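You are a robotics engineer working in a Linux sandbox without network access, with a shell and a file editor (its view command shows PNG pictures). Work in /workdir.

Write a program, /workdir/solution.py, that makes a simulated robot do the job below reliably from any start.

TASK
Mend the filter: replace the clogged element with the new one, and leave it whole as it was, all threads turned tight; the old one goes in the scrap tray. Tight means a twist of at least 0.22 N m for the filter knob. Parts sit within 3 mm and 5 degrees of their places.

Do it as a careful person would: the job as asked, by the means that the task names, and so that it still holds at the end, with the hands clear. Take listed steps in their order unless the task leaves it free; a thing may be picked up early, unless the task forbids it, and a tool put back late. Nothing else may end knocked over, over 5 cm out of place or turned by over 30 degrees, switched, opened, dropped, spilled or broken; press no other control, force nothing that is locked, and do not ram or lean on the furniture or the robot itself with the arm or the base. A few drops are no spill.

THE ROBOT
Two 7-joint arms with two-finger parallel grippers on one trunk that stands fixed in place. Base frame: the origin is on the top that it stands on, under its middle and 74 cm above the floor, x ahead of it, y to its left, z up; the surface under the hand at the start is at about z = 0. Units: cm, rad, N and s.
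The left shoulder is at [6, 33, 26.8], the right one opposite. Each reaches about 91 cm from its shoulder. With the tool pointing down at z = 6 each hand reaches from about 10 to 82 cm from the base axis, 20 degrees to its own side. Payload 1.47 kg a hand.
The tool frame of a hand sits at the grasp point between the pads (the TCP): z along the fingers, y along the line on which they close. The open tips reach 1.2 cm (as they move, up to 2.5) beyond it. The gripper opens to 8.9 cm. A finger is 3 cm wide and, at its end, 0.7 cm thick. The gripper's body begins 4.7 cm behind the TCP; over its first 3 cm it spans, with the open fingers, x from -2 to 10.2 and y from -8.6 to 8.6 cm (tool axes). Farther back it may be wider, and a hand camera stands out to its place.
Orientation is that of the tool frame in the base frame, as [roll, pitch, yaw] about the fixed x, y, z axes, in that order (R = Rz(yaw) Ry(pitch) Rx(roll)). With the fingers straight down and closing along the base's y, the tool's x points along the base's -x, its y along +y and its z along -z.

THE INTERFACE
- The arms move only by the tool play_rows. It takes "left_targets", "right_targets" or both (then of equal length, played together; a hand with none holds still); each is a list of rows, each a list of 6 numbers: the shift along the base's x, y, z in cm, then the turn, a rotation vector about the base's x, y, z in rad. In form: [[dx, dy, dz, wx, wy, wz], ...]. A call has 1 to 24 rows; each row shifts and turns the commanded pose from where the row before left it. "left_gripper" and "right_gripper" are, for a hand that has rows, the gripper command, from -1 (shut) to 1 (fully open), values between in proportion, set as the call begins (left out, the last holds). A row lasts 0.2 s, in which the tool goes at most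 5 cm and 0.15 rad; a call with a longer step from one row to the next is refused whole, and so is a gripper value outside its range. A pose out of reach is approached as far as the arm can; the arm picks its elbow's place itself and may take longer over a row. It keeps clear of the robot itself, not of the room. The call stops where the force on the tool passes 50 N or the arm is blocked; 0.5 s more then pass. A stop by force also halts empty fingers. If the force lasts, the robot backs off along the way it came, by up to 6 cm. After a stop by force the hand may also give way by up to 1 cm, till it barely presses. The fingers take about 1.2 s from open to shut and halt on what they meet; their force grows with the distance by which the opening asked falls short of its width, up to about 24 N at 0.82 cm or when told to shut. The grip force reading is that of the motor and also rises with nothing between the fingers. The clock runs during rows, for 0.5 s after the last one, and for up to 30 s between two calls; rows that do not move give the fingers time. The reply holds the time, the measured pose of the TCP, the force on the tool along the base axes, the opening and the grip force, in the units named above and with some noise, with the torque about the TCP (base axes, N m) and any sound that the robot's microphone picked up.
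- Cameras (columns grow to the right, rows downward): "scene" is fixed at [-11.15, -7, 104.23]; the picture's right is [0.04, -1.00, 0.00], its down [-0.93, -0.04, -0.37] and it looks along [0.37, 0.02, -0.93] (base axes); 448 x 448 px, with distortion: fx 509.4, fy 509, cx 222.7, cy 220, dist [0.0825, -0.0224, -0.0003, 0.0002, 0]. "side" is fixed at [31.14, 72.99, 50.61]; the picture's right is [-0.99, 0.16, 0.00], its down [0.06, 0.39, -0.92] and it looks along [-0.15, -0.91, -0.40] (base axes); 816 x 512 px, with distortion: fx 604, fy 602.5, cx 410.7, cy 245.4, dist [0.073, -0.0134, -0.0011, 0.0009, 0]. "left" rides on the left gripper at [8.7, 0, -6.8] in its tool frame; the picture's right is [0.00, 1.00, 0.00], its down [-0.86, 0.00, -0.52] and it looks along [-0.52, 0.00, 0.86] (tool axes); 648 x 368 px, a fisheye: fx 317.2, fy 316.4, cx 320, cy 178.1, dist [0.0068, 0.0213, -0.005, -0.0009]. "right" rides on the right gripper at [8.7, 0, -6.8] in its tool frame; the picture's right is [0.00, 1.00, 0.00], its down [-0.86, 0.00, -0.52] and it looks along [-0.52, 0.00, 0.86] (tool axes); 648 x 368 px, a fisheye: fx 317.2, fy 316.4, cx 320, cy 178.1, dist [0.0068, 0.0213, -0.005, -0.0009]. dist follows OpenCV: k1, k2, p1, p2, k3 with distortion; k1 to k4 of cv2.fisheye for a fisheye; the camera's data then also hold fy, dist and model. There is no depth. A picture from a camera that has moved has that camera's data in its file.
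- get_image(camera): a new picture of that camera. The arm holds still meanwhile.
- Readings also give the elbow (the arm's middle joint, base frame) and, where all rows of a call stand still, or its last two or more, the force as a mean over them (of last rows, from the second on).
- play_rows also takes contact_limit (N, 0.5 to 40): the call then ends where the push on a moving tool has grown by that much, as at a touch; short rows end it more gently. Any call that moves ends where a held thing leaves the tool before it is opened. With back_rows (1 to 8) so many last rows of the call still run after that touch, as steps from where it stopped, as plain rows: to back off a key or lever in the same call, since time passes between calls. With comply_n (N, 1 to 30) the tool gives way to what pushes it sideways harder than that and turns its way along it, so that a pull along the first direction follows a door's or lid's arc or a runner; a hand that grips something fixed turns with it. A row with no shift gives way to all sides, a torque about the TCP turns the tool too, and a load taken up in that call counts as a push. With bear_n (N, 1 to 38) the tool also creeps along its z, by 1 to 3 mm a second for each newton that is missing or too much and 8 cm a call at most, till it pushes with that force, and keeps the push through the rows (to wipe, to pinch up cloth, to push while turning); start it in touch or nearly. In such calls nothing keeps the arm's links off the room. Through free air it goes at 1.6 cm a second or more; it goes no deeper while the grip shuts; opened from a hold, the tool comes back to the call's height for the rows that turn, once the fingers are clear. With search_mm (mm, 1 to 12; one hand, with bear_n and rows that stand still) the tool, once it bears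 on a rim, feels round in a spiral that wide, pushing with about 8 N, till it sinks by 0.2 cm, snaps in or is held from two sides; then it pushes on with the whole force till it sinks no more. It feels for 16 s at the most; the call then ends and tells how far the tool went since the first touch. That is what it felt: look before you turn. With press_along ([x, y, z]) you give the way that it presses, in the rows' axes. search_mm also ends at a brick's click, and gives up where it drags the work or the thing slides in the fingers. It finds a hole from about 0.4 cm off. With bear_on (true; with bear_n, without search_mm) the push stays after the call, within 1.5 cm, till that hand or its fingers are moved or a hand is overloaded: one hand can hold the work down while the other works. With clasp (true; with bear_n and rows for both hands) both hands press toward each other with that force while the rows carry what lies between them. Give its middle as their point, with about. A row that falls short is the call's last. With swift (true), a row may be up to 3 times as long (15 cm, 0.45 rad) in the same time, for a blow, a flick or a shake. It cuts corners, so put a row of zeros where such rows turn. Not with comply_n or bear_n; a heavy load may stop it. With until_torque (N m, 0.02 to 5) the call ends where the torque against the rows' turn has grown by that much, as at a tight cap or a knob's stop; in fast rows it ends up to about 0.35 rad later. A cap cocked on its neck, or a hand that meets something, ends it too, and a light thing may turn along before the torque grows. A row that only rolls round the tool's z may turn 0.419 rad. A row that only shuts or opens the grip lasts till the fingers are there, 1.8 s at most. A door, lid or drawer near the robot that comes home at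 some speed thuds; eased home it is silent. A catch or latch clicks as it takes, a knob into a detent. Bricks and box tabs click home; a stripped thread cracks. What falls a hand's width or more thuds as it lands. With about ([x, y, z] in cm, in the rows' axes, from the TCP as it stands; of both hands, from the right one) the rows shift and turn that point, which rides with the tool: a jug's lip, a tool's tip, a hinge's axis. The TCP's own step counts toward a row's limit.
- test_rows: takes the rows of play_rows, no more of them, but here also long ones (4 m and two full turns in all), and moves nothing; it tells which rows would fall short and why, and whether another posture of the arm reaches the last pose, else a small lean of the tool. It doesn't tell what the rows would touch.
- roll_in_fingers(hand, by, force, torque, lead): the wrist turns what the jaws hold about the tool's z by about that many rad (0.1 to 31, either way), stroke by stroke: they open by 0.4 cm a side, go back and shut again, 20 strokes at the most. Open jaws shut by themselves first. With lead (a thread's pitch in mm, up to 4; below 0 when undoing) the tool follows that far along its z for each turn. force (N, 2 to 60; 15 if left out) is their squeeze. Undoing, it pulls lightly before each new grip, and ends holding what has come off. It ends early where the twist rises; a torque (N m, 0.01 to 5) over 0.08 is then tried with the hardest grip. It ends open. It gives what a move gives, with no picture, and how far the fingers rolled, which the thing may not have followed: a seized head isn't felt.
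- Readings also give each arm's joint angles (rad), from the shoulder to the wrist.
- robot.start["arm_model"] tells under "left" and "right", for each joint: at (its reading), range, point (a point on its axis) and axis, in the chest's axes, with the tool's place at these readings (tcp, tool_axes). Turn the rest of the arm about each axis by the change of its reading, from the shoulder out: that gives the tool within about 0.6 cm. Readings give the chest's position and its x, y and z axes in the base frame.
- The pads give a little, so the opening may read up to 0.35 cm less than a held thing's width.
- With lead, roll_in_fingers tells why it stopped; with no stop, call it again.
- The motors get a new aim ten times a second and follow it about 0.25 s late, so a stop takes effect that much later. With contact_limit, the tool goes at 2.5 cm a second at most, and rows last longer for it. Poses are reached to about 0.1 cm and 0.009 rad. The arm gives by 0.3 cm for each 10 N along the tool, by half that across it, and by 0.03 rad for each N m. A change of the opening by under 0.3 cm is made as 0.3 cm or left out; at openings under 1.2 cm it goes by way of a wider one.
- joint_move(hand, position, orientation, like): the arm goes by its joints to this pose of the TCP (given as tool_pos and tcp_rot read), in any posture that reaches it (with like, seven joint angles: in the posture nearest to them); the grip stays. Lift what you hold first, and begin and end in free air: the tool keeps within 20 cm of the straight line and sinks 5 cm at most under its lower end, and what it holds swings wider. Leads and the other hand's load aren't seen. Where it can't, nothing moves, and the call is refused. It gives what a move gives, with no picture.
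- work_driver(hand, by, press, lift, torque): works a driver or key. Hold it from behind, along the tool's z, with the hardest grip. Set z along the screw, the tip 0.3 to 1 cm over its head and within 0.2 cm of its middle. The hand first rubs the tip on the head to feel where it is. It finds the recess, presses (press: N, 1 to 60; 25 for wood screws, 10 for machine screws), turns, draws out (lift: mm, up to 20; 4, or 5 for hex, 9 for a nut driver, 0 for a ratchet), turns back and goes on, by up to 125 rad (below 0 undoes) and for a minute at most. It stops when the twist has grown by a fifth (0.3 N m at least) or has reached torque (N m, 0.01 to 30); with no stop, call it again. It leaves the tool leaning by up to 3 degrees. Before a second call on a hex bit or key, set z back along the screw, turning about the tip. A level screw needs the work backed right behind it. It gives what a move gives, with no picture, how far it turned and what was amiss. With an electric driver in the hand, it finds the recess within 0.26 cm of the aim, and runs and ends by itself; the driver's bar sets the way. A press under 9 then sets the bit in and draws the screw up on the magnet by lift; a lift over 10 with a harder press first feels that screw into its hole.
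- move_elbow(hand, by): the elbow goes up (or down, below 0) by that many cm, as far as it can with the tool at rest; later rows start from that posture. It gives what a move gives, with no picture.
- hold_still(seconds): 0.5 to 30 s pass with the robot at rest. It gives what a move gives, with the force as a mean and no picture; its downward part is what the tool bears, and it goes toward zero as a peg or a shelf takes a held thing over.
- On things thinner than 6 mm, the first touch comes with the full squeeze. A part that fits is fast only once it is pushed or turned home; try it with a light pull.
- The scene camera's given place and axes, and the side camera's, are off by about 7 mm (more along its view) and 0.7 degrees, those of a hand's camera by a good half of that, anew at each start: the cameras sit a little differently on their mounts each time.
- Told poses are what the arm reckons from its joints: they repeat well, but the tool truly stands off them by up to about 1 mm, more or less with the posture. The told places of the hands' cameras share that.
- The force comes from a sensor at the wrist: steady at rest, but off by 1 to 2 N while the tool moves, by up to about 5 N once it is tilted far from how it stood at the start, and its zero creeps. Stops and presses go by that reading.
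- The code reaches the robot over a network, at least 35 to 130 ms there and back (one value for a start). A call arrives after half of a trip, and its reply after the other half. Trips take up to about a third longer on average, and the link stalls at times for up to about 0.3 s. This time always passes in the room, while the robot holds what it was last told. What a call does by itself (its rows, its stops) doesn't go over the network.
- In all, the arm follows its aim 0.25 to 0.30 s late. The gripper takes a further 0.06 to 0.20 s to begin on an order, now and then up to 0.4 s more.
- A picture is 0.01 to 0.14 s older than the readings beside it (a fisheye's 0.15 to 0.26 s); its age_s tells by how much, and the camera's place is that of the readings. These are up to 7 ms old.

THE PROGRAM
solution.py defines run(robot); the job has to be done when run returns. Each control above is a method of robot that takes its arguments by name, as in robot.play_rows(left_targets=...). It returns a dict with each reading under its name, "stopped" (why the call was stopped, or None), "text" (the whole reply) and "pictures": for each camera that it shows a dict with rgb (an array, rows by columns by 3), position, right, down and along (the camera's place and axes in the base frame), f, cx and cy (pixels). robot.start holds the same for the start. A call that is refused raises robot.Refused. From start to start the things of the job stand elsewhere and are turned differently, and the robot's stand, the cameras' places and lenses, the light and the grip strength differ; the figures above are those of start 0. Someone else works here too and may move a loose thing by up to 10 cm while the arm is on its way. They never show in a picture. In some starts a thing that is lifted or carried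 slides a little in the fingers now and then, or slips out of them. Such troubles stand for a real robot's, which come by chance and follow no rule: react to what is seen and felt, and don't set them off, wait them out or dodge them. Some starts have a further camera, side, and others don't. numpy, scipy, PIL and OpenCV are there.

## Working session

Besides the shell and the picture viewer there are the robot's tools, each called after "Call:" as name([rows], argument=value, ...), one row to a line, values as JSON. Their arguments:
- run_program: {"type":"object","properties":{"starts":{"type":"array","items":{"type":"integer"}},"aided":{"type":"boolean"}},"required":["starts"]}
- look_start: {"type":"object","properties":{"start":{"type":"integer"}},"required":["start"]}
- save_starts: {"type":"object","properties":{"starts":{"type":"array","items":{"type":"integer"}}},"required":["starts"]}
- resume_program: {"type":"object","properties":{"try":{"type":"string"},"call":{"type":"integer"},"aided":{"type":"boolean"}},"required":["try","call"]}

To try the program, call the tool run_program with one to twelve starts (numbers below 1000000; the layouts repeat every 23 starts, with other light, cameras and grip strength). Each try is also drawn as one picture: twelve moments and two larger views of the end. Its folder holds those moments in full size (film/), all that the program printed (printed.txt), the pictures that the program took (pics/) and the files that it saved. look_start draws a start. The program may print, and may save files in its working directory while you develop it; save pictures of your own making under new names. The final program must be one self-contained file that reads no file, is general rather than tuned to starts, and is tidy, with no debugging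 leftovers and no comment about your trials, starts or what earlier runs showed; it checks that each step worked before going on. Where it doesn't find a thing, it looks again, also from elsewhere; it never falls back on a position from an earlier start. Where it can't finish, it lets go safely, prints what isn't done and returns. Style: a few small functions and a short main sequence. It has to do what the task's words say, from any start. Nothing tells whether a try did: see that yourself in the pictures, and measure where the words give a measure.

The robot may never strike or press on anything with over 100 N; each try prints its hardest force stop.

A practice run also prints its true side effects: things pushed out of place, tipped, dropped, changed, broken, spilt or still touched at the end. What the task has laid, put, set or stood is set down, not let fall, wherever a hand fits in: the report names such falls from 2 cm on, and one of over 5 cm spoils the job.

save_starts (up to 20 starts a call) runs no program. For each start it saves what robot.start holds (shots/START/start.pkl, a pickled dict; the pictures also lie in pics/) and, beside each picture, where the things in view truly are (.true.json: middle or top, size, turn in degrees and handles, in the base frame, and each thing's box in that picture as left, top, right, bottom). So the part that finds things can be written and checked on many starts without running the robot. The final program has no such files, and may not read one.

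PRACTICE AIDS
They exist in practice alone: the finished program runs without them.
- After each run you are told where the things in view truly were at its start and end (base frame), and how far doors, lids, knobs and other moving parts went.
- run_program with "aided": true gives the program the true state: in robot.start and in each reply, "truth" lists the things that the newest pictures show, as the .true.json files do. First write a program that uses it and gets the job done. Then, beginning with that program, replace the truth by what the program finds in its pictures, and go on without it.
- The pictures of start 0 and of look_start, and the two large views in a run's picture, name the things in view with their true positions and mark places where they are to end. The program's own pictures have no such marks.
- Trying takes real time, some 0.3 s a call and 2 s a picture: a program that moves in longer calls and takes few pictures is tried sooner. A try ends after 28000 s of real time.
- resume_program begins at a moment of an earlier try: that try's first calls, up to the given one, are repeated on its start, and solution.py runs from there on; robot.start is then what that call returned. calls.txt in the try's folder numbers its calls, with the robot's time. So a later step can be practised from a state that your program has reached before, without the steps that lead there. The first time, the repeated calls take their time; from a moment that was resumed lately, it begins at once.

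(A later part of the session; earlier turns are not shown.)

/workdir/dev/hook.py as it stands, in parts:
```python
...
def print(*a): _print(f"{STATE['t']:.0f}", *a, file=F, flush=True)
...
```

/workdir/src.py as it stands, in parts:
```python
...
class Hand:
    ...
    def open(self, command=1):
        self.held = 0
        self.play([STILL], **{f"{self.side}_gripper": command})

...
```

Call:
run_program(starts=[23,24,25,26,27,28,29,30,31,32,33,34], aided=true)

```text
start 23: the program ran to its end; ended at 2419 s after 1498 calls; force stops 0; side effects: none; picture: runs/022_start23/film.png
truly, at the start (base frame, cm): new element middle [18.7, 21.7, 2.8], turned -18.0 degrees; hold-down plate middle [22.3, 0.0, 9.7], turned -90.0 degrees; filter hood middle [22.3, 0.0, 7.9], turned -90.0 degrees; filter knob middle [22.3, 0.0, 14.0], turned -90.0 degrees; clogged element middle [22.3, 0.0, 6.2], turned -90.0 degrees; tray top [25.8, -33.0, 0.4], turned -90.0 degrees; leaflet middle [50.8, -4.7, 13.3], turned -87.0 degrees; scrap tray middle [25.8, -33.0, 1.8], turned -90.0 degrees; tool box lid middle [55.2, 47.0, 16.7], turned to -0.0 degrees (shut 0.0, open 105.0)
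truly, at the end (base frame, cm): new element middle [22.3, 0.0, 6.2], turned -176.0 degrees; hold-down plate middle [22.3, 0.0, 9.7], turned 113.0 degrees; filter hood middle [22.3, 0.0, 7.9], turned -110.0 degrees; filter knob middle [42.7, 48.8, 0.9], turned -33.0 degrees; clogged element middle [25.3, -33.1, 3.2], turned -90.0 degrees; tray top [25.8, -33.0, 0.4], turned -90.0 degrees; tool box lid middle [55.5, 47.1, 16.7], turned to -0.0 degrees (shut 0.0, open 105.0); scrap tray middle [25.8, -33.0, 1.8], turned -90.0 degrees; tool box middle [55.6, 47.1, 6.2], turned -87.0 degrees
truly, parts that move: tool box lid turns from 0 (shut) to 105 (open) degrees: -0 at the start, -0 to -0 on the way, -0 at the end

start 24: the program ran to its end; ended at 790 s after 568 calls; force stops 0; side effects: none; picture: runs/022_start24/film.png
truly, at the start (base frame, cm): new element middle [31.2, 32.9, 2.8], turned -50.0 degrees; hold-down plate middle [32.3, 5.0, 9.7], turned -90.0 degrees; filter hood middle [32.3, 5.0, 7.9], turned -90.0 degrees; filter knob middle [32.3, 5.0, 14.0], turned -90.0 degrees; clogged element middle [32.3, 5.0, 6.2], turned -90.0 degrees; tray top [35.8, -28.0, 0.4], turned -90.0 degrees; leaflet middle [55.3, 3.7, 13.3], turned -94.0 degrees
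truly, at the end (base frame, cm): new element middle [31.2, 32.9, 2.8], turned -50.0 degrees; hold-down plate middle [32.3, 5.0, 9.7], turned -85.0 degrees; filter hood middle [33.9, 4.8, 9.4], turned -98.0 degrees; filter knob middle [36.0, 13.6, 1.1], turned 38.0 degrees; clogged element middle [32.2, 5.0, 6.2], turned -86.0 degrees; tray top [35.8, -28.0, 0.4], turned -90.0 degrees; leaflet middle [55.3, 3.7, 13.3], turned -94.0 degrees; tool box lid middle [65.2, 52.0, 16.7], turned to -0.0 degrees (shut 0.0, open 105.0); scrap tray middle [35.8, -28.0, 1.8], turned -90.0 degrees
truly, parts that move: tool box lid turns from 0 (shut) to 105 (open) degrees: -0 at the start, -0 to -0 on the way, -0 at the end

start 25: the program ran to its end; ended at 2098 s after 1513 calls; force stops 1, the hardest at 50 N; side effects: lf clogged was dropped, not set down; lf hood was dropped, not set down; lf plate was dropped, not set down; picture: runs/022_start25/film.png
truly, at the start (base frame, cm): new element middle [35.8, -0.8, 2.8], turned 97.0 degrees; hold-down plate middle [22.3, -5.0, 9.7], turned -90.0 degrees; filter hood middle [22.3, -5.0, 7.9], turned -90.0 degrees; filter knob middle [22.3, -5.0, 14.0], turned -90.0 degrees; clogged element middle [22.3, -5.0, 6.2], turned -90.0 degrees; tray top [25.8, -38.0, 0.4], turned -90.0 degrees; scrap tray middle [25.8, -38.0, 1.8], turned -90.0 degrees; leaflet middle [53.9, -7.1, 13.3], turned -96.0 degrees
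truly, at the end (base frame, cm): new element middle [22.3, -4.9, 6.2], turned -77.0 degrees; hold-down plate middle [32.2, -7.9, 0.8], turned -147.0 degrees; filter hood middle [19.1, 44.1, 4.2], turned -24.0 degrees; filter knob middle [22.3, -5.0, 14.0], turned -56.0 degrees; clogged element middle [28.4, -38.0, 3.2], turned 179.0 degrees; tray top [25.8, -38.0, 0.4], turned -90.0 degrees; tool box lid middle [58.3, 38.1, 16.7], turned to -0.0 degrees (shut 0.0, open 105.0); scrap tray middle [25.8, -38.0, 1.8], turned -90.0 degrees; tool box middle [58.4, 38.1, 6.2], turned -90.0 degrees
truly, parts that move: tool box lid turns from 0 (shut) to 105 (open) degrees: -0 at the start, -0 to -0 on the way, -0 at the end

start 26: the program ran to its end; ended at 676 s after 419 calls; force stops 0; side effects: lf plate is still touched; picture: runs/022_start26/film.png
truly, at the start (base frame, cm): new element middle [24.4, 31.2, 2.8], turned -164.0 degrees; hold-down plate middle [22.3, 5.0, 9.7], turned -90.0 degrees; filter hood middle [22.3, 5.0, 7.9], turned -90.0 degrees; filter knob middle [22.3, 5.0, 14.0], turned -90.0 degrees; clogged element middle [22.3, 5.0, 6.2], turned -90.0 degrees; tray top [25.8, -28.0, 0.4], turned -90.0 degrees; leaflet middle [50.8, 8.1, 13.3], turned -94.0 degrees; scrap tray middle [25.8, -28.0, 1.8], turned -90.0 degrees; tool box lid middle [55.2, 52.0, 16.7], turned to -0.0 degrees (shut 0.0, open 105.0)
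truly, at the end (base frame, cm): new element middle [24.4, 31.2, 2.8], turned -164.0 degrees; hold-down plate middle [23.9, 53.8, 4.0], turned 148.0 degrees; filter hood middle [36.1, 34.0, 4.5], turned -140.0 degrees; filter knob middle [32.5, 20.9, 1.5], turned -107.0 degrees; clogged element middle [22.3, 5.0, 6.2], turned -90.0 degrees; tray top [25.8, -28.0, 0.4], turned -90.0 degrees; tool box middle [55.3, 52.0, 6.2], turned -87.0 degrees; tool box lid middle [55.2, 52.0, 16.7], turned to -0.0 degrees (shut 0.0, open 105.0); scrap tray middle [25.8, -28.0, 1.8], turned -90.0 degrees
truly, parts that move: tool box lid turns from 0 (shut) to 105 (open) degrees: -0 at the start, -0 to -0 on the way, -0 at the end

start 27: the program ran to its end; ended at 833 s after 617 calls; force stops 3, the hardest at 50 N; side effects: none; picture: runs/022_start27/film.png
truly, at the start (base frame, cm): new element middle [10.2, 22.1, 2.8], turned 82.0 degrees; hold-down plate middle [27.3, 10.0, 9.7], turned -90.0 degrees; filter hood middle [27.3, 10.0, 7.9], turned -90.0 degrees; filter knob middle [27.3, 10.0, 14.0], turned -90.0 degrees; clogged element middle [27.3, 10.0, 6.2], turned -90.0 degrees; tray top [30.8, -23.0, 0.4], turned -90.0 degrees; leaflet middle [46.8, 11.5, 13.3], turned -91.0 degrees; scrap tray middle [30.8, -23.0, 1.8], turned -90.0 degrees; tool box lid middle [60.2, 57.0, 16.7], turned to -0.0 degrees (shut 0.0, open 105.0)
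truly, at the end (base frame, cm): new element middle [10.2, 22.1, 2.8], turned 82.0 degrees; hold-down plate middle [27.3, 10.0, 9.7], turned -90.0 degrees; filter hood middle [27.4, 9.9, 7.9], turned -98.0 degrees; filter knob middle [27.3, 10.0, 14.6], turned 11.0 degrees; clogged element middle [27.3, 10.0, 6.2], turned -90.0 degrees; tray top [30.8, -23.0, 0.4], turned -90.0 degrees; leaflet middle [46.8, 11.5, 13.3], turned -91.0 degrees; tool box lid middle [60.2, 57.0, 16.7], turned to -0.0 degrees (shut 0.0, open 105.0); scrap tray middle [30.8, -23.0, 1.8], turned -90.0 degrees; tool box middle [60.3, 57.0, 6.2], turned -87.0 degrees
truly, parts that move: tool box lid turns from 0 (shut) to 105 (open) degrees: -0 at the start, -0 to -0 on the way, -0 at the end

start 28: the program ran to its end; ended at 2130 s after 1705 calls; force stops 0; side effects: lf clogged was dropped, not set down; lf plate was dropped, not set down; picture: runs/022_start28/film.png
truly, at the start (base frame, cm): new element middle [35.3, 24.1, 2.8], turned 45.0 degrees; hold-down plate middle [27.3, 5.0, 9.7], turned -90.0 degrees; filter hood middle [27.3, 5.0, 7.9], turned -90.0 degrees; filter knob middle [27.3, 5.0, 14.0], turned -90.0 degrees; clogged element middle [27.3, 5.0, 6.2], turned -90.0 degrees; tray top [30.8, -28.0, 0.4], turned -90.0 degrees; leaflet middle [57.1, -2.2, 13.3], turned -87.0 degrees
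truly, at the end (base frame, cm): new element middle [27.2, 5.1, 6.2], turned 32.0 degrees; hold-down plate middle [27.2, 5.0, 9.7], turned -90.0 degrees; filter hood middle [27.3, 4.9, 7.9], turned -79.0 degrees; filter knob middle [48.9, 36.2, 0.9], turned 16.0 degrees; clogged element middle [31.9, -25.5, 3.2], turned 173.0 degrees; tray top [30.7, -28.3, 0.4], turned -89.0 degrees; scrap tray middle [30.7, -28.3, 1.8], turned -89.0 degrees; tool box lid middle [63.0, 52.3, 16.7], turned to -0.0 degrees (shut 0.0, open 105.0)
truly, parts that move: tool box lid turns from 0 (shut) to 105 (open) degrees: -0 at the start, -0 to -0 on the way, -0 at the end

start 29: the program ran to its end; ended at 1566 s after 981 calls; force stops 0; side effects: lf element is still touched; lf clogged was dropped, not set down; lf hood was dropped, not set down; lf plate was dropped, not set down; picture: runs/022_start29/film.png
truly, at the start (base frame, cm): new element middle [30.2, 38.0, 2.8], turned -160.0 degrees; hold-down plate middle [27.3, 10.0, 9.7], turned -90.0 degrees; filter hood middle [27.3, 10.0, 7.9], turned -90.0 degrees; filter knob middle [27.3, 10.0, 14.0], turned -90.0 degrees; clogged element middle [27.3, 10.0, 6.2], turned -90.0 degrees; tray top [30.8, -23.0, 0.4], turned -90.0 degrees; leaflet middle [53.7, 2.3, 13.3], turned -77.0 degrees; tool box lid middle [60.2, 57.0, 16.7], turned to -0.0 degrees (shut 0.0, open 105.0); scrap tray middle [30.8, -23.0, 1.8], turned -90.0 degrees
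truly, at the end (base frame, cm): new element middle [35.5, 27.2, 5.8], turned -146.0 degrees; hold-down plate middle [31.9, 17.7, 1.7], turned -69.0 degrees; filter hood middle [42.4, 35.1, 4.1], turned 162.0 degrees; filter knob middle [38.9, 20.0, 1.0], turned 47.0 degrees; clogged element middle [32.1, -19.7, 3.2], turned -155.0 degrees; tray top [30.8, -23.0, 0.4], turned -90.0 degrees; leaflet middle [54.7, 2.0, 13.3], turned -79.0 degrees; tool box middle [60.3, 57.0, 6.2], turned -87.0 degrees; scrap tray middle [30.8, -23.0, 1.8], turned -90.0 degrees; tool box lid middle [60.2, 57.0, 16.7], turned to -0.0 degrees (shut 0.0, open 105.0)
truly, parts that move: tool box lid turns from 0 (shut) to 105 (open) degrees: -0 at the start, -0 to -0 on the way, -0 at the end

start 30: the program ran to its end; ended at 797 s after 600 calls; force stops 0; side effects: none; picture: runs/022_start30/film.png
truly, at the start (base frame, cm): new element middle [28.4, 35.0, 2.8], turned -42.0 degrees; hold-down plate middle [22.3, 0.0, 9.7], turned -90.0 degrees; filter hood middle [22.3, 0.0, 7.9], turned -90.0 degrees; filter knob middle [22.3, 0.0, 14.0], turned -90.0 degrees; clogged element middle [22.3, 0.0, 6.2], turned -90.0 degrees; tray top [25.8, -33.0, 0.4], turned -90.0 degrees; leaflet middle [51.3, -3.0, 13.3], turned -83.0 degrees; tool box lid middle [55.2, 47.0, 16.7], turned to -0.0 degrees (shut 0.0, open 105.0)
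truly, at the end (base frame, cm): new element middle [28.4, 35.0, 2.8], turned -42.0 degrees; hold-down plate middle [22.3, 0.1, 9.7], turned -86.0 degrees; filter hood middle [23.6, 1.2, 9.4], turned -99.0 degrees; filter knob middle [32.4, 18.0, 0.9], turned -42.0 degrees; clogged element middle [22.2, 0.1, 6.2], turned -87.0 degrees; tray top [25.8, -33.0, 0.4], turned -90.0 degrees; tool box lid middle [55.2, 47.0, 16.7], turned to -0.0 degrees (shut 0.0, open 105.0); leaflet middle [51.3, -3.0, 13.3], turned -83.0 degrees; tool box middle [55.3, 47.0, 6.2], turned -87.0 degrees; scrap tray middle [25.8, -33.0, 1.8], turned -90.0 degrees
truly, parts that move: tool box lid turns from 0 (shut) to 105 (open) degrees: -0 at the start, -0 to -0 on the way, -0 at the end

start 31: the program ran to its end; ended at 2171 s after 1482 calls; force stops 1, the hardest at 76 N; side effects: lf hood was dropped, not set down; lf plate was dropped, not set down; picture: runs/022_start31/film.png
truly, at the start (base frame, cm): new element middle [30.9, 16.2, 2.8], turned 154.0 degrees; hold-down plate middle [22.3, 0.0, 9.7], turned -90.0 degrees; filter hood middle [22.3, 0.0, 7.9], turned -90.0 degrees; filter knob middle [22.3, 0.0, 14.0], turned -90.0 degrees; clogged element middle [22.3, 0.0, 6.2], turned -90.0 degrees; tray top [25.8, -33.0, 0.4], turned -90.0 degrees; leaflet middle [52.4, -2.7, 13.3], turned -96.0 degrees; scrap tray middle [25.8, -33.0, 1.8], turned -90.0 degrees
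truly, at the end (base frame, cm): new element middle [22.2, 0.0, 6.2], turned 16.0 degrees; hold-down plate middle [22.2, 0.0, 9.7], turned -1.0 degrees; filter hood middle [22.3, 0.1, 7.9], turned 56.0 degrees; filter knob middle [38.1, 30.3, 1.5], turned 178.0 degrees; clogged element middle [25.9, -33.0, 3.2], turned -155.0 degrees; tray top [25.8, -33.0, 0.4], turned -90.0 degrees; tool box lid middle [57.8, 45.6, 16.7], turned to -0.0 degrees (shut 0.0, open 105.0); scrap tray middle [25.8, -33.0, 1.8], turned -90.0 degrees; tool box middle [57.9, 45.6, 6.2], turned -88.0 degrees
truly, parts that move: tool box lid turns from 0 (shut) to 105 (open) degrees: -0 at the start, -0 to -0 on the way, -0 at the end

start 32: the program ran to its end; ended at 689 s after 563 calls; force stops 0; side effects: none; picture: runs/022_start32/film.png
truly, at the start (base frame, cm): new element middle [41.7, 30.3, 2.8], turned -121.0 degrees; hold-down plate middle [32.3, 0.0, 9.7], turned -90.0 degrees; filter hood middle [32.3, 0.0, 7.9], turned -90.0 degrees; filter knob middle [32.3, 0.0, 14.0], turned -90.0 degrees; clogged element middle [32.3, 0.0, 6.2], turned -90.0 degrees; tray top [35.8, -33.0, 0.4], turned -90.0 degrees; leaflet middle [58.9, -2.2, 13.3], turned -93.0 degrees; scrap tray middle [35.8, -33.0, 1.8], turned -90.0 degrees
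truly, at the end (base frame, cm): new element middle [41.7, 30.3, 2.8], turned -121.0 degrees; hold-down plate middle [32.3, 0.0, 9.7], turned -90.0 degrees; filter hood middle [33.9, 0.8, 9.4], turned -78.0 degrees; filter knob middle [18.1, 11.9, 1.5], turned 45.0 degrees; clogged element middle [32.3, -0.1, 6.2], turned -89.0 degrees; tray top [35.8, -33.0, 0.4], turned -90.0 degrees; leaflet middle [58.9, -2.2, 13.3], turned -93.0 degrees; tool box lid middle [65.2, 47.0, 16.7], turned to -0.0 degrees (shut 0.0, open 105.0); scrap tray middle [35.8, -33.0, 1.8], turned -90.0 degrees
truly, parts that move: tool box lid turns from 0 (shut) to 105 (open) degrees: -0 at the start, -0 to -0 on the way, -0 at the end

start 33: the program ran to its end; ended at 746 s after 428 calls; force stops 0; side effects: lf hood is still touched; picture: runs/022_start33/film.png
truly, at the start (base frame, cm): new element middle [14.9, 10.6, 2.8], turned -162.0 degrees; hold-down plate middle [27.3, 0.0, 9.7], turned -90.0 degrees; filter hood middle [27.3, 0.0, 7.9], turned -90.0 degrees; filter knob middle [27.3, 0.0, 14.0], turned -90.0 degrees; clogged element middle [27.3, 0.0, 6.2], turned -90.0 degrees; tray top [30.8, -33.0, 0.4], turned -90.0 degrees; leaflet middle [57.5, -3.9, 13.3], turned -84.0 degrees; scrap tray middle [30.8, -33.0, 1.8], turned -90.0 degrees
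truly, at the end (base frame, cm): new element middle [14.9, 10.6, 2.8], turned -162.0 degrees; hold-down plate middle [27.3, 0.0, 9.7], turned -90.0 degrees; filter hood middle [23.8, 49.6, 7.6], turned -70.0 degrees; filter knob middle [53.7, 24.1, 0.9], turned 50.0 degrees; clogged element middle [27.3, 0.0, 6.2], turned -90.0 degrees; tray top [30.8, -33.0, 0.4], turned -90.0 degrees; scrap tray middle [30.8, -33.0, 1.8], turned -90.0 degrees; tool box lid middle [61.3, 47.7, 16.7], turned to -0.0 degrees (shut 0.0, open 105.0); tool box middle [61.4, 47.7, 6.2], turned -88.0 degrees
truly, parts that move: tool box lid turns from 0 (shut) to 105 (open) degrees: -0 at the start, -0 to -0 on the way, -0 at the end

start 34: the program ran to its end; ended at 767 s after 448 calls; force stops 0; side effects: lf hood is still touched; picture: runs/022_start34/film.png
truly, at the start (base frame, cm): new element middle [28.6, 23.4, 2.8], turned 95.0 degrees; hold-down plate middle [27.3, 5.0, 9.7], turned -90.0 degrees; filter hood middle [27.3, 5.0, 7.9], turned -90.0 degrees; filter knob middle [27.3, 5.0, 14.0], turned -90.0 degrees; clogged element middle [27.3, 5.0, 6.2], turned -90.0 degrees; tray top [30.8, -28.0, 0.4], turned -90.0 degrees; leaflet middle [53.1, 5.8, 13.3], turned -99.0 degrees; scrap tray middle [30.8, -28.0, 1.8], turned -90.0 degrees
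truly, at the end (base frame, cm): new element middle [28.5, 23.5, 2.8], turned 96.0 degrees; hold-down plate middle [27.2, 4.9, 9.7], turned -90.0 degrees; filter hood middle [33.6, 46.4, 7.7], turned -60.0 degrees; filter knob middle [31.5, 27.6, 0.9], turned 134.0 degrees; clogged element middle [27.2, 5.0, 6.2], turned -90.0 degrees; tray top [30.8, -28.0, 0.4], turned -90.0 degrees; tool box middle [60.3, 52.0, 6.2], turned -87.0 degrees; tool box lid middle [60.2, 52.0, 16.7], turned to -0.0 degrees (shut 0.0, open 105.0); scrap tray middle [30.8, -28.0, 1.8], turned -90.0 degrees; leaflet middle [53.3, 5.8, 13.3], turned -100.0 degrees
truly, parts that move: tool box lid turns from 0 (shut) to 105 (open) degrees: -0 at the start, -0 to -0 on the way, -0 at the end
```

```bash
cd /workdir; cat dev/f2.out | cut -c1-300; python dev/drops.py 022 | cut -c1-330
```

```text
25 020_start4 hood [-11.8  47.3   4.5] t0 -> d 1.1 t80 sup 0.81
31 020_start6 hood [18.4 14.4  4.7] t148 -> d 48.5 t180 sup 0.32
49 021_start13 plate [0.  0.1 5. ] t0 -> d 38.7 t133 sup 0.69
92 021_start17 knob [29.7 19.3  0.9] t102 -> d 31.5 t0 sup 0.84
95 021_start17 plate [13.7 12.8  0.8] t0 -> d 18.7 t0 sup 1.65
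131 021_start2 old element [12.6 -1.8  2.7] t90 -> d 18.8 t19 sup 0.76
155 021_start20 knob [20.7 29.1  1. ] t90 -> d 1.0 t0 sup 0.44
158 021_start21 hood [0.7 1.4 9.4] t30 -> d 26.5 t180 sup 0.39
169 021_start8 plate [ 6.8 -1.1  2.6] t62 -> d 6.9 t0 sup 1.72
hood 11/12; hood odd 21/23; knob 7/7; knob odd 22/24; new element 32/32; new element odd 5/5; old element 16/16; old element odd 4/5; plate 17/19; plate odd 9/10 | cpu 11.5 max 28 err 0.26
022_start23 [22.3  0. ] []
   204 knob (1,15,0.9)t102 97 turn (14,32,0.9)t102 104 W 101 W 107 turn (14,30,0.9)t102 96 turn
   465 knob: (15,29,0.9)t102 101 turn (14,28,0.9)t102 97 turn 99 C (15,22,0.9)t102 103 turn (14,34,1.5)t0 0 W LOST
   746 hood (10,23,4.7)t148 151 turn (13,34,4.1)t90 89 turn (13,38,5.1)t9 0 C 9 turn (14,36,4.5)t0 0 OK
   1008 hood (12,36,4.5)t0 0 OK
   1074 plate (-0,0,9.7)t0 0 turn (8,14,0.8)t0 0 OK
   1184 plate (7,14,0.8)t0 0 OK
   1227 plate (8,15,0.8)t0 0 OK
   1348 old (6,-10,2.8)t0 0 OK
   1390 old (7,-14,2.8)t0 0 OK the arm fell short OK the arm fell short OK the arm fell short OK
   1694 new (-4,45,2.8)t90 90 C 90 turn (7,53,2.8)t90 91 turn (10,48,2.8)t0 0 OK
   1886 new (15,21,2.8)t0 0 OK
   1977 plate (13,23,0.8)t0 0 OK
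   2024 plate (13,22,0.8)t0 0 OK
   2113 hood (11,14,4.5)t0 0 OK
   2156 hood (8,15,4.5)t0 0 OK
022_start24 [32.3  5. ] ['786 Stopped: the old element is not clearly seen. Not done: scrap old element, fit new element, close filter.']
   198 knob (4,9,1.1)t83 93 W 86 W far C far M 90 LOST
   407 hood (2,-0,9.4)t30 far R far C far R 146 M far LOST
022_start25 [22.3 -5. ] []
   212 knob (1,15,0.9)t102 109 turn the arm fell short stopped in row 9 (left hand): the arm wa stopped in row 1 (left hand): the arm wa stopped in row 2 (left hand): the arm wa stopped in row 3 (left hand): the arm wa stopped in row 3 (left hand): the arm wa (7,8,1.5)t0 0 OK
   347 knob (8,10,1.5)t0 0 W 0 W far C LOST
   459 hood (-3,49,4.2)t90 91 R 88 R 88 R 91 R 87 LOST
   597 plate (2,18,0.8)t0 0 OK
   636 plate (2,18,0.8)t0 far M 0 OK
   796 old (7,-15,2.8)t0 0 OK
   840 old (6,-33,3.2)t90 91
   902 new (18,3,2.8)t90 92 turn W (16,21,2.8)t0 0 OK
   1020 new (11,3,2.8)t90 87 turn (16,14,2.8)t90 94 C 88 turn (16,19,2.8)t0 0 OK
   1301 plate (6,11,0.8)t180 180 turn W (10,-3,0.8)t180 far M far R 180 the arm fell short far M far LOST
   1844 knob (12,16,1.5)t0 0 OK
   1888 knob (12,16,1.5)t0 0 OK
022_start26 [22.3  5. ] ['668 Stopped: the arm fell short. Not done: open filter, scrap old element, fit new element, close filter.']
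   198 knob (10,15,1.5)t0 0 OK
   240 knob (10,15,1.5)t0 0 OK
   307 hood (0,0,7.9)t0 0 OK
   354 hood (15,13,4.5)t0 0 OK
   492 plate (8,47,0.8)t0 0 OK
   539 plate (-2,45,0.8)t180 180 turn the arm fell short the arm fell short the arm fell short the arm fell short the arm fell short the arm fell short the arm fell short the arm fell short LOST
022_start27 [27.3 10. ] ['829 Stopped: the old element is not clearly seen. Not done: scrap old element, fit new element, close filter.']
   196 knob (0,0,14.6)t0 0 M 0 M 0 M far M far LOST
   408 hood: (0,0,7.9)t0 0 OK stopped in row 3 (left hand): the force 
   457 hood: (0,0,7.9)t0 far C far R far C far R far LOST
022_start28 [27.3  5. ] []
   203 knob (15,17,0.9)t102 100 turn
   255 knob: (5,11,0.9)t102 101 turn
   309 knob: (16,25,0.9)t102 104 turn (13,32,1.5)t0 0 W 0 OK
   454 knob (13,33,1.5)t0 0 OK
   526 hood (14,6,4.2)t90 91 turn
   583 hood: (0,-19,4.1)t90 91 C 90 turn (20,27,4.1)t90 91 turn (4,44,4.5)t0 0 C (0,48,4.5)t0 0 OK
   842 hood (-0,48,4.5)t0 0 OK
   910 plate (16,15,0.8)t180 180 turn stopped in row 7 (left hand): the arm wa stopped in row 4 (left hand): the arm wa (19,13,2.4)t51 far M far R far C far R far LOST
   1156 old (6,-10,2.8)t0 0 OK
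   1200 old (5,-30,3.2)t0 0
   1258 new (11,10,2.8)t90 91 turn (13,21,2.8)t90 91 turn (13,20,2.8)t90 87 turn (13,12,2.8)t0 0 OK
   1453 new (12,11,2.8)t0 0 OK
   1640 plate (14,9,0.8)t0 0 OK
   1680 plate (14,9,0.8)t0 0 OK
   1772 hood (11,22,4.5)t0 0 OK
   1804 hood: (11,22,4.5)t0 0 OK sit OK sit OK
   2000 knob: (22,31,0.9)t102 100 C far W 100 W 101 W far LOST
022_start29 [27.3 10. ] ['1555 Stopped: the arm fell short. Not done: fit new element, close filter.']
   193 knob (12,10,1.7)t68 103 W (12,10,1.5)t62 far R far M 101 C far LOST
   374 hood (-5,18,4.5)t180 180 turn (8,22,4.2)t90 89 W 90 C 91 turn (15,24,4.1)t90 89 turn (14,28,4.5)t0 0 OK
   693 hood (4,15,4.7)t148 146 turn (9,26,4.2)t90 88 W 89 W 89 W 89 W LOST
   934 plate (5,8,1.7)t23 22 W far M 23 W 22 W far LOST
   1182 old (5,-30,3.2)t0 0
   1246 new (6,19,2.8)t0 0 OK
   1289 new (13,1,2.8)t90 91 W 85 turn (9,18,2.7)t90 89 turn (9,17,2.8)t90 89 turn the arm fell short the arm fell short the arm fell short the arm fell short the arm fell short the arm fell short LOST
022_start30 [22.3  0. ] ['794 Stopped: the old element is not clearly seen. Not done: scrap old element, fit new element, close filter.']
   201 knob (0,0,14.6)t0 0 M 0 M 0 M 0 M far LOST
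   448 hood (1,1,9.4)t30 far R far R far C far R far LOST
022_start31 [22.3  0. ] []
   206 knob (9,17,7.0)t0 far M far C far R far R far LOST
   380 hood (1,1,9.4)t30 far W far R far R far R far LOST
   816 plate (13,34,0.8)t0 0 OK
   862 plate LOST
   980 new (9,18,2.8)t0 0 OK
   1020 new (7,12,2.8)t0 0 C (14,9,2.8)t0 0 OK
   1173 plate (10,14,0.8)t0 0 OK
   1220 plate (19,2,0.8)t180 180 turn W W (9,15,0.8)t180 180 turn (16,28,0.8)t0 0 W 0 OK
   1506 hood (4,59,4.5)t0 81 C 0 OK
   1582 hood (7,58,4.5)t0 0 OK
   1767 knob (12,16,1.5)t0 0 OK
   1813 knob (18,8,1.5)t180 180 turn W (15,22,1.5)t180 far R far M 180 turn (15,25,0.9)t102 103 turn the arm fell short (16,30,1.5)t0 0 W 0 W LOST
022_start32 [32.3  0. ] ['685 Stopped: the old element is not clearly seen. Not done: scrap old element, fit new element, close filter.']
   209 knob (-11,8,1.5)t0 0 OK
   252 knob (-11,9,1.5)t0 0 OK
   320 hood (1,1,9.4)t30 135 M (1,2,9.4)t30 far C far R 29 M the arm fell short (1,1,9.4)t29 far LOST
022_start33 [27.3  0. ] ['729 Stopped: the arm fell short. Not done: open filter, scrap old element, fit new element, close filter.']
   211 knob (0,0,14.6)t0 0 M 0 M 0 M far M far LOST
   434 hood (12,18,4.7)t148 150 turn (14,35,4.2)t90 90 turn (15,38,4.5)t0 0 OK
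   615 hood (-8,55,4.2)t90 91 turn the arm fell short the arm fell short the arm fell short the arm fell short the arm fell short the arm fell short the arm fell short LOST
022_start34 [27.3  5. ] ['754 Stopped: the arm fell short. Not done: open filter, scrap old element, fit new element, close filter.']
   216 knob (6,12,1.5)t0 0 OK
   267 knob (4,23,0.9)t102 106 C 99 C 107 C 103 C 99 LOST
   459 hood (6,12,4.1)t90 91 turn (11,28,4.2)t90 90 turn (11,24,4.5)t0 0 OK
   637 hood (-2,37,4.7)t148 148 turn the arm fell short the arm fell short the arm fell short the arm fell short the arm fell short the arm fell short the arm fell short LOST
```

```bash
cd /workdir; cat > dev/lg.py <<'E'
import sys,re
run,a,b=sys.argv[1],float(sys.argv[2]),float(sys.argv[3])
for l in open(f'runs/{run}/log.txt'):
    m=re.match(r'(\d+) ',l)
    if m and a<=int(m[1])<=b and 'heard' not in l: print(re.sub(r' +',' ',re.sub(r'cpu \S+|np.float64| of \d+ tests|approached as far as the arm can: ','',l.rstrip()))[:190])
E
python dev/lg.py 022_start23 180 745; echo; python dev/lg.py 022_start27 190 300
```

```text
201 take knob (True, None) held 1.29 at [22.32 0.05 17.09 0.46 0. ]
201 choose [30. 16. 3.8 5.11 0. ] twist -0.56 1
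204 DROP knob at [28.79 10.96 21.02 -0.67 0.01]
206 The knob: dropped on purpose.
227 search knob [24.27 16.67 1.01 4.25 1.7 0. ] mid [23.35 15.11 0.92] truth [23.6, 15.4, 0.9] yaw -26.0 tilt 102 
227 choose [22.99 14.1 2.9 10.14 0. ] twist -1.59 7
238 confirm knob [24.21 16.72 1.01 4.24 1.7 0. ] shift [-0.06 0.05 -0.01] truth [23.6, 15.4, 0.9] yaw -26.0 tilt 102
246 confirm knob [24.26 16.72 1.01 4.24 1.7 0. ] shift [0.06 0.01 0. ] truth [23.6, 15.4, 0.9] yaw -26.0 tilt 102
250 take knob (False, (-1.35)) held 4.67 at [22.97 14.16 2.88 -2.44 0. ]
258 choose [36. 36. 3.8 4.71 -1.35] twist -1.67 1
259 carry z [13 13 13 13 12 11 8 10 13 15 18 20 21 21 21 21]
273 touch True z 3.59 to 1.50
298 search knob [35.44 32.89 1.08 5.21 1.82 0. ] mid [36.42 31.36 0.92] truth [36.1, 31.6, 0.9] yaw 29.0 tilt 102 
298 choose [36.79 30.42 2.9 5.21 0.5 ] twist -0.99 7
308 confirm knob [35.34 32.82 1.08 5.21 1.82 0. ] shift [-0.11 -0.07 -0. ] truth [36.1, 31.6, 0.9] yaw 29.0 tilt 102
316 The knob: something is in the way.
338 search knob [35.43 32.86 1.12 5.21 1.77 0. ] mid [36.41 31.31 1. ] truth [36.1, 31.6, 0.9] yaw 29.0 tilt 102 
338 choose [36.79 30.36 2.9 5.21 0.5 ] twist -0.99 7
347 confirm knob [35.46 32.74 1.12 5.2 1.77 0. ] shift [ 0.03 -0.11 -0.01] truth [36.1, 31.6, 0.9] yaw 29.0 tilt 102
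355 The knob: something is in the way.
377 search knob [35.41 32.81 1.14 5.22 1.87 0. ] mid [36.38 31.3 0.9 ] truth [36.1, 31.6, 0.9] yaw 29.0 tilt 102 
377 choose [36.75 30.38 2.9 8.36 0. ] twist 2.16 7
384 confirm knob [35.48 32.79 1.14 5.2 1.87 0. ] shift [ 0.06 -0.02 -0.01] truth [36.1, 31.6, 0.9] yaw 29.0 tilt 102
394 confirm knob [35.5 32.48 1.14 5.2 1.87 0. ] shift [ 0.03 -0.31 0. ] truth [36.1, 31.6, 0.9] yaw 29.0 tilt 102
398 take knob (False, (0.5)) held 4.39 at [36.81 30.08 2.87 2.06 -0. ]
405 choose [36. 30. 3.8 1.57 0.5 ] twist 1.67 1
414 touch True z 3.84 to 1.50
437 search knob [36.09 30.99 0.92 4.74 1.67 0. ] mid [36.15 29.5 0.86] truth [36.0, 29.5, 0.9] yaw 2.0 tilt 102 
437 choose [36.17 28.1 2.9 10.24 0.5 ] twist -2.17 7
450 confirm knob [36.11 30.96 0.92 4.72 1.67 0. ] shift [ 0.02 -0.03 -0.02] truth [36.0, 29.5, 0.9] yaw 2.0 tilt 102
460 confirm knob [36.07 31.09 0.92 4.73 1.67 0. ] shift [-0.04 0.14 0.01] truth [36.0, 29.5, 0.9] yaw 2.0 tilt 102
464 take knob (False, (-1.2119966192508231)) held 4.12 at [36.06 28.18 2.88 -2.34 0.5 ]
465 >> ['stopped in row 1 (left hand): the held thing left the tool; the commanded pose is now the measured one']
465 The knob: it slipped out of the fingers.
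490 search knob [36.93 30.4 1.14 4.89 1.77 0. ] mid [37.3 28.88 1.01] truth [37.1, 29.0, 0.9] yaw 11.0 tilt 102 
490 choose [37.44 27.61 2.9 8.03 0. ] twist 1.92 7
498 confirm knob [36.83 30.5 1.14 4.89 1.77 0. ] shift [-0.09 0.1 0. ] truth [37.1, 29.0, 0.9] yaw 11.0 tilt 102
507 confirm knob [36.8 30.33 1.14 4.9 1.77 0. ] shift [-0.04 -0.18 0.01] truth [37.1, 29.0, 0.9] yaw 11.0 tilt 102
510 take knob (False, (0.5)) held 4.39 at [37.34 27.62 2.9 1.76 -0. ]
518 choose [36. 28. 3.8 1.57 0.5 ] twist 1.74 1
520 carry z [5 5 6 6 6 7]
527 touch True z 3.73 to 1.50
550 search knob [36.04 29.02 0.9 4.7 1.7 0. ] mid [36.02 27.57 0.82] truth [36.0, 27.6, 0.9] yaw 0.0 tilt 102 
550 choose [36.02 26.15 2.9 7.85 0. ] twist 1.79 7
558 confirm knob [36.05 29.03 0.9 4.69 1.7 0. ] shift [ 0.01 0.01 -0.01] truth [36.0, 27.6, 0.9] yaw 0.0 tilt 102
568 confirm knob [36.11 28.85 0.9 4.68 1.7 0. ] shift [ 0.06 -0.18 -0.01] truth [36.0, 27.6, 0.9] yaw 0.0 tilt 102
571 take knob (False, (0.5)) held 4.44 at [36.09 25.99 2.91 1.54 0. ]
579 choose [36. 28. 3.8 1.57 0.5 ] twist 1.74 1
581 carry z [5 5 6 6 7]
588 touch True z 3.85 to 1.50
610 search knob [36. 28.89 1. 4.75 1.72 0. ] mid [36.07 27.43 0.91] truth [36.0, 27.5, 0.9] yaw 2.0 tilt 102 
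610 choose [36.1 26.03 2.9 7.89 0. ] twist 1.83 7
618 confirm knob [35.99 28.87 1. 4.75 1.72 0. ] shift [-0.01 -0.02 0. ] truth [36.0, 27.5, 0.9] yaw 2.0 tilt 102
627 The knob: it is no longer where it was.
651 search knob [37.06 23.48 1.13 4.71 1.79 0. ] mid [37.06 22.08 0.99] truth [37.0, 22.1, 0.9] yaw 0.0 tilt 102 
651 choose [37.06 20.65 2.9 4.71 0.5 ] twist -1.19 7
662 confirm knob [37.02 23.53 1.13 4.71 1.79 0. ] shift [-0.04 0.05 -0. ] truth [37.0, 22.1, 0.9] yaw 0.0 tilt 102
671 confirm knob [37.04 23.74 1.13 4.69 1.79 0. ] shift [ 0.02 0.21 -0.03] truth [37.0, 22.1, 0.9] yaw 0.0 tilt 102
674 take knob (False, (-1.2874668056172993)) held 4.44 at [37.02 20.88 2.94 -1.6 0.5 ]
682 choose [36. 36. 3.8 4.71 -1.29] twist -1.67 1
683 carry z [21 18 15 12 9 6 6 6 7 7 8 9 9 8 7]
691 touch True z 2.96 to 1.50
716 search knob [36.04 33.96 0. 4.71 0. 0. ] mid [36.04 33.96 1.5 ] truth [36.0, 33.9, 1.5] yaw 0.0 tilt 0 
716 choose [36.04 33.96 3.8 6.28 0. ] twist -0.03 7
723 confirm knob [36.11 33.94 0. 4.71 0. 0. ] shift [ 0.07 -0.02 0. ] truth [36.0, 33.9, 1.5] yaw 0.0 tilt 0
729 The knob: something is in the way.
729 LOST knob truth [36.0, 33.9, 1.5] yaw 0.0 tilt 0
732 choose [22.31 0.02 13.65 11.77 0. ] twist 0.32 1
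743 take hood (True, None) held 3.61 at [22.31 0.07 13.68 -0.8 -0. ]
743 choose [30. 16. 10.25 5.5 0. ] twist -0.17 1

196 take knob (True, None) held 1.27 at [27.31 9.97 16.99 0.74 0.01]
196 choose [30. 36. 3.8 0.39 0. ] twist 0.27 1
196 DROP knob at [27.31 9.97 16.99 0.74 0.01]
198 The knob: dropped on purpose.
219 search knob [27. 10.17 12.5 5.51 0. 0. ] mid [27. 10.17 14. ] truth [27.3, 10.0, 14.6] yaw 44.0 tilt 0 
219 choose [27.33 9.99 16.3 10.22 0. ] twist -1.52 7
236 The knob: the fingers missed it.
262 search knob [26.71 9.84 12.5 5.5 0. 0. ] mid [26.71 9.84 14. ] truth [27.3, 10.0, 14.6] yaw 44.0 tilt 0 
262 choose [27.33 9.99 16.3 10.21 0. ] twist -1.53 7
280 The knob: the fingers missed it.
```

```bash
cd /workdir; python dev/lg.py 022_start26 590 640 | head -16; echo; python dev/lg.py 022_start33 660 700 | head -14; echo;  python dev/lg.py 022_start29 1480 1530 | head -14; echo; python dev/lg.py 022_start25 255 300; echo; python dev/lg.py 022_start28 955 1000; echo; python dev/lg.py 022_start23 1410 1470; grep -h "carry z" runs/022_start{23,28}/log.txt | cut -c1-130 | head -40
```

```text
591 choose [26. 60. 2.9 5.5 -1.35] twist -1.72 3
593 carry z [5 5 5 5 5 5 5 5 5 5 5 5 5 5 5 5 5 5 4 5]
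595 >> ["left hand out of reach, row 7 (row 7: the arm would meet the robot's body; s"]
595 The plate: the arm fell short.
602 choose [26. 60. 2.9 5.5 -1.35] twist -1.72 3
604 carry z [5 5 5 5 5 5 5 5 5 5 5 5 4 5]
604 >> ["left hand out of reach, row 1 (row 1: the arm would meet the robot's body; s"]
604 The plate: the arm fell short.
611 choose [26. 60. 2.9 5.5 -1.35] twist -1.72 3
613 carry z [5 5 5 5 5 5 5 5 5 5 5 5 4 5]
614 >> ["left hand out of reach, row 1 (row 1: the arm would meet the robot's body; s"]
614 The plate: the arm fell short.
621 choose [26. 58. 2.9 5.5 -1.35] twist -1.68 1
623 carry z [5 5 5 5 5 5 5 5 5 5 5 5 4 5]
624 >> ["left hand out of reach, row 1 (row 1: the arm would meet the robot's body; s"]
624 The plate: the arm fell short.

660 take hood (False, (-1.35)) held 3.48 at [24. 51.89 5.55 -0.68 -0. ]
667 choose [30. 52. 10.25 2.36 -1.35] twist 1.69 1
669 carry z [ 7 8 8 9 9 10 10 11 11 11 12 12 12 13 13 13 13 13 13 13 13 13 14 17 20 23 26]
673 >> ['left hand out of reach, row 11 (row 11: joint 4 at its end (1 is at the shou']
674 The hood: the arm fell short.
677 choose [30. 52. 10.25 2.36 -1.35] twist 1.69 1
678 carry z [12 12 12 13 13 13 13 13 13 13 13 14 17 20 23 26]
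679 >> ['left hand out of reach, row 1 (row 1: joint 4 at its end (1 is at the should']
679 The hood: the arm fell short.
684 choose [30. 52. 10.25 2.36 -1.35] twist 1.69 1
685 carry z [12 12 12 13 13 13 13 13 13 13 13 14 17 20 23 26]
686 >> ['left hand out of reach, row 1 (row 1: joint 4 at its end (1 is at the should']
686 The hood: the arm fell short.
690 choose [30. 52. 10.25 2.36 -1.35] twist 1.69 1

1486 confirm new element [36. 29.25 2.82 4.7 1.56 0. ] shift [-0.05 -0.05 0.01] truth [36.0, 26.6, 2.8] yaw 180.0 tilt 90
1490 take new element (False, (-1.35)) held 5.45 at [35.99 25.26 4.15 -1.58 -0. ]
1497 choose [36. 30. 5.4 1.57 -1.35] twist 1.67 1
1498 carry z [14 11 8 8 10 12 12 11 8 7 8 8 8 8 8 8 8 8 8 8 8 9 12 13 13 12 13 11]
1502 >> ["left hand out of reach, row 9 (row 9: the arm would meet the robot's body; s"]
1503 >> ["left hand out of reach, row 1 (row 1: the arm would meet the robot's body; s"]
1503 The new element: the arm fell short.
1509 choose [36. 30. 5.4 1.57 -1.35] twist 1.67 1
1511 >> ["left hand out of reach, row 5 (row 5: the arm would meet the robot's body; s"]
1511 carry z [ 8 7 8 8 8 8 8 8 8 8 8 8 9 11 12 13 13 13 11]
1512 >> ["left hand out of reach, row 1 (row 1: the arm would meet the robot's body; s"]
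1512 The new element: the arm fell short.
1517 choose [36. 30. 5.4 1.57 -1.35] twist 1.67 1
1520 >> ["left hand out of reach, row 5 (row 5: the arm would meet the robot's body; s"]

257 confirm knob [23.72 9.71 1.47 2.29 1.91 0. ] shift [-0.6 0.24 -0.01] truth [23.4, 10.4, 0.9] yaw -136.0 tilt 102
260 take knob (False, (-1.35)) held 4.67 at [21.94 11.72 2.9 2.68 0.5 ]
269 choose [36. 36. 3.8 4.71 -1.35] twist -1.67 1
271 carry z [ 9 9 9 6 6 5 5 6 6 6 9 12 15 18 21 21 21 21 21 21 21 21 21]
275 >> ['left hand out of reach, row 18 (row 18: joint 1, 6 at its end (1 is at the s']
275 The knob: the arm fell short.
276 choose [30. 14. 3.8 4.32 -1.35] twist -1.29 60
284 carry z [21 21 21 21 21 21 21 21 21 21]
286 >> ['the left forearm leant on something, up to 18 N', 'stops so far: 1', 'stopped in row 9 (left hand): the arm was blocked; the commanded pose is now the measured one']
286 The knob: stopped in row 9 (left hand): the arm was blocked; the commanded pose is now the measured one.
287 >> ['the left forearm leant on something, up to 13 N']
287 choose [28. 12. 3.8 3.93 -1.35] twist -1.59 20
290 >> ['the left forearm leant on something, up to 27 N', 'stops so far: 2', 'stopped in row 1 (left hand): the arm was blocked (forearm on something outside); the commanded pose is now th'
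290 The knob: stopped in row 1 (left hand): the arm was blocked (forearm on something outside); the commanded pose is now the measured one.
291 >> ['the left forearm leant on something, up to 5 N']
291 choose [28. 12. 3.8 3.93 -1.35] twist -1.59 20
294 >> ['the left forearm leant on something, up to 21 N']
294 carry z [21 21 21 21 21]
295 >> ['the left forearm leant on something, up to 42 N', 'stops so far: 3', 'stopped in row 2 (left hand): the arm was blocked (forearm on something outside); the commanded pose is now th'
295 The knob: stopped in row 2 (left hand): the arm was blocked (forearm on something outside); the commanded pose is now the measured one.
296 >> ['the left forearm leant on something, up to 15 N']
296 choose [28. 12. 3.8 3.93 -1.35] twist -1.59 20
299 >> ['the left forearm leant on something, up to 22 N']
299 carry z [21 21 21 21 21]
300 >> ['the left forearm leant on something, up to 44 N', 'stops so far: 4', 'stopped in row 3 (left hand): the arm was blocked (forearm on something outside); the commanded pose is now th'
300 The knob: stopped in row 3 (left hand): the arm was blocked (forearm on something outside); the commanded pose is now the measured one.

960 choose [46. 28. 2.9 4.71 -1.35] twist -1.45 1
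961 carry z [15 18 21 21 21 21 21 21 21 21 21 21 21 21 21 18 15 15 18 21 20 17 14 11 12 12 12 12 13 15 18 21]
968 >> ['the left forearm leant on something, up to 15 N', 'stops so far: 1', 'stopped in row 7 (left hand): the arm was blocked; the commanded pose is now the measured one']
968 The plate: stopped in row 7 (left hand): the arm was blocked; the commanded pose is now the measured one.
971 choose [46. 28. 2.9 1.18 -1.35] twist 1.30 1
972 >> ['the left forearm leant on something, up to 62 N', 'hardest press of base, trunk or arm so far: 59 N', 'stops so far: 2', 'stopped in row 4 (left hand): the arm was blocked (forearm 
972 The plate: stopped in row 4 (left hand): the arm was blocked (forearm on something outside); the commanded pose is now the measured one.
973 >> ['the left forearm leant on something, up to 20 N', 'stops so far: 3', 'stopped in row 2 (left hand): the arm was blocked; the commanded pose is now the measured one']
976 >> ['the left wrist leant on something, up to 5 N']
992 search plate [27.39 5.05 8.9 0. 0. 0. ] mid [27.39 5.05 9.7 ] truth [46.4, 18.3, 2.4] yaw -68.0 tilt 51 
992 choose [27.29 5.05 11.8 5.5 0. ] twist 0.13 7

1412 search old element [ 29.1 -13.85 0. 0. 0. 0. ] mid [ 29.1 -13.85 2.75] truth [29.2, -14.0, 2.8] yaw -113.0 tilt 0 
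1412 choose [ 29.1 -13.85 5.4 5.89 0. ] twist -1.08 7
1418 confirm old element [ 28.99 -13.83 0. 0. 0. 0. ] shift [-0.11 0.02 0. ] truth [29.2, -14.0, 2.8] yaw -113.0 tilt 0
1426 confirm old element [ 29.33 -14.19 0. 0. 0. 0. ] shift [ 0.34 -0.37 0. ] truth [29.2, -14.0, 2.8] yaw -113.0 tilt 0
1429 take old element (True, None) held 5.59 at [ 29.33 -14.21 5.42 -0.4 0. ]
1430 carry z [10 10 11 13 16 16 19 19 19 19 19 19 19]
1448 The old element: the arm fell short.
1454 choose [ 42. -36. 5.4 0. 0. ] twist 0.08 1
1455 carry z [19 19 19 19 16 16 16 13 10 11]
1463 touch True z 5.51 to 1.50
1467 choose [ 42. -36. 5.4 6.28 0. ] twist 0.08 1
1468 confirm old element [ 41.56 -35.99 0. 1.57 0. 0. ] shift [-0.44 0.01 0. ] truth [41.7, -36.1, 2.8] yaw -90.0 tilt 0
259 carry z [13 13 13 13 12 11  8 10 13 15 18 20 21 21 21 21]
520 carry z [5 5 6 6 6 7]
581 carry z [5 5 6 6 7]
683 carry z [21 18 15 12  9  6  6  6  7  7  8  9  9  8  7]
796 carry z [11 11 11 10 10 10 10  9  9  9  8  7  6  6  9 10]
858 carry z [21 18 17 20 23 23 24 23 23 22 22 19 16 13 13 13 13 13 13 13 15 18 21 24 27 27 26 23]
956 carry z [21 24 27 27 27 27 27 27 27 27 27 27 27 27 24 21 18 15 14 14 14 14 14 14]
1052 carry z [12 12 12 12 12 12 12 12 12 12 12]
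1124 carry z [19 19 19 19 18 18 18 18 18 18 18 18 18 18 18 19 19 21 21 21 21 21 19 16 13 13]
1275 carry z [5 8 8 8 8 8 8 8]
1430 carry z [10 10 11 13 16 16 19 19 19 19 19 19 19]
1455 carry z [19 19 19 19 16 16 16 13 10 11]
1480 carry z [11  8 10 13 16 16 19 19 19 19]
1504 carry z [19 19 19 19 19 16 16 13 10 11]
1528 carry z [11 10 13 16 16 19 19 19 19 19]
1553 carry z [19 19 19 19 19 16 16 13 10 11]
1577 carry z [11 10 13 16 16 16 19 19 19 19]
1642 carry z [10 10 10 10 10 13 16 16 16 16 16 16 16 16 16 16 16 16 16 13 10  7  7  7  7  7]
1777 carry z [6 6 6 6 6 6 6 6 6 6]
1834 carry z [6 7 7 7 7 8 8 8 8 7 7 7]
1926 carry z [11 14 17 18 21 21 18 15 13 16 18 21 21 21 21]
2072 carry z [ 8 11 14 14 12 15 15 15 15 17 17 18 18 18 18]
2198 carry z [13 15 18 20 23 23 26 26 26 26 26]
253 carry z [21 18 21 21 21 21 21 21 21 21 21 21 21 21]
306 carry z [14 13 14 15 18 21 21 21 18 15 15 15 15 15 14 14 14 14 13 10  7  4  4  5]
360 carry z [21 21 21 21 21 21 21 21 21 18 15 12 13 13]
580 carry z [21 21 22 22 23 23 24 24 25 25 25 26 26 25 25 24 22 22 21 21 20 17 17 20 23 26 26 25]
683 carry z [18 15 12 13 13 16 19 22 22 23 23 23 23 23 23 24 24 24 24 24 24 25 25 25 25]
752 carry z [21 21 22 23 24 24 25 25 26 23 20 17 14 13 13 13 13]
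961 carry z [15 18 21 21 21 21 21 21 21 21 21 21 21 21 21 18 15 15 18 21 20 17 14 11 12 12 12 12 13 15 18 21]
1302 carry z [14 14 17 14 11  9 10]
1352 carry z [ 6  8  9  9 10]
1416 carry z [ 8  8 10 10 10 10 10 10 10  9  9  9]
1486 carry z [12 11 12 15 18 21 21 21 21 21]
1724 carry z [21 21 18 15 14 17 18 18 18 18]
1840 carry z [12 12 12 12 12 15 18 20 23 26 26 26 26 26]
1991 carry z [5 5 5 5 5 5 5 5 5 6 6 6 6 6 6 6 6 6 6 5 5]
```

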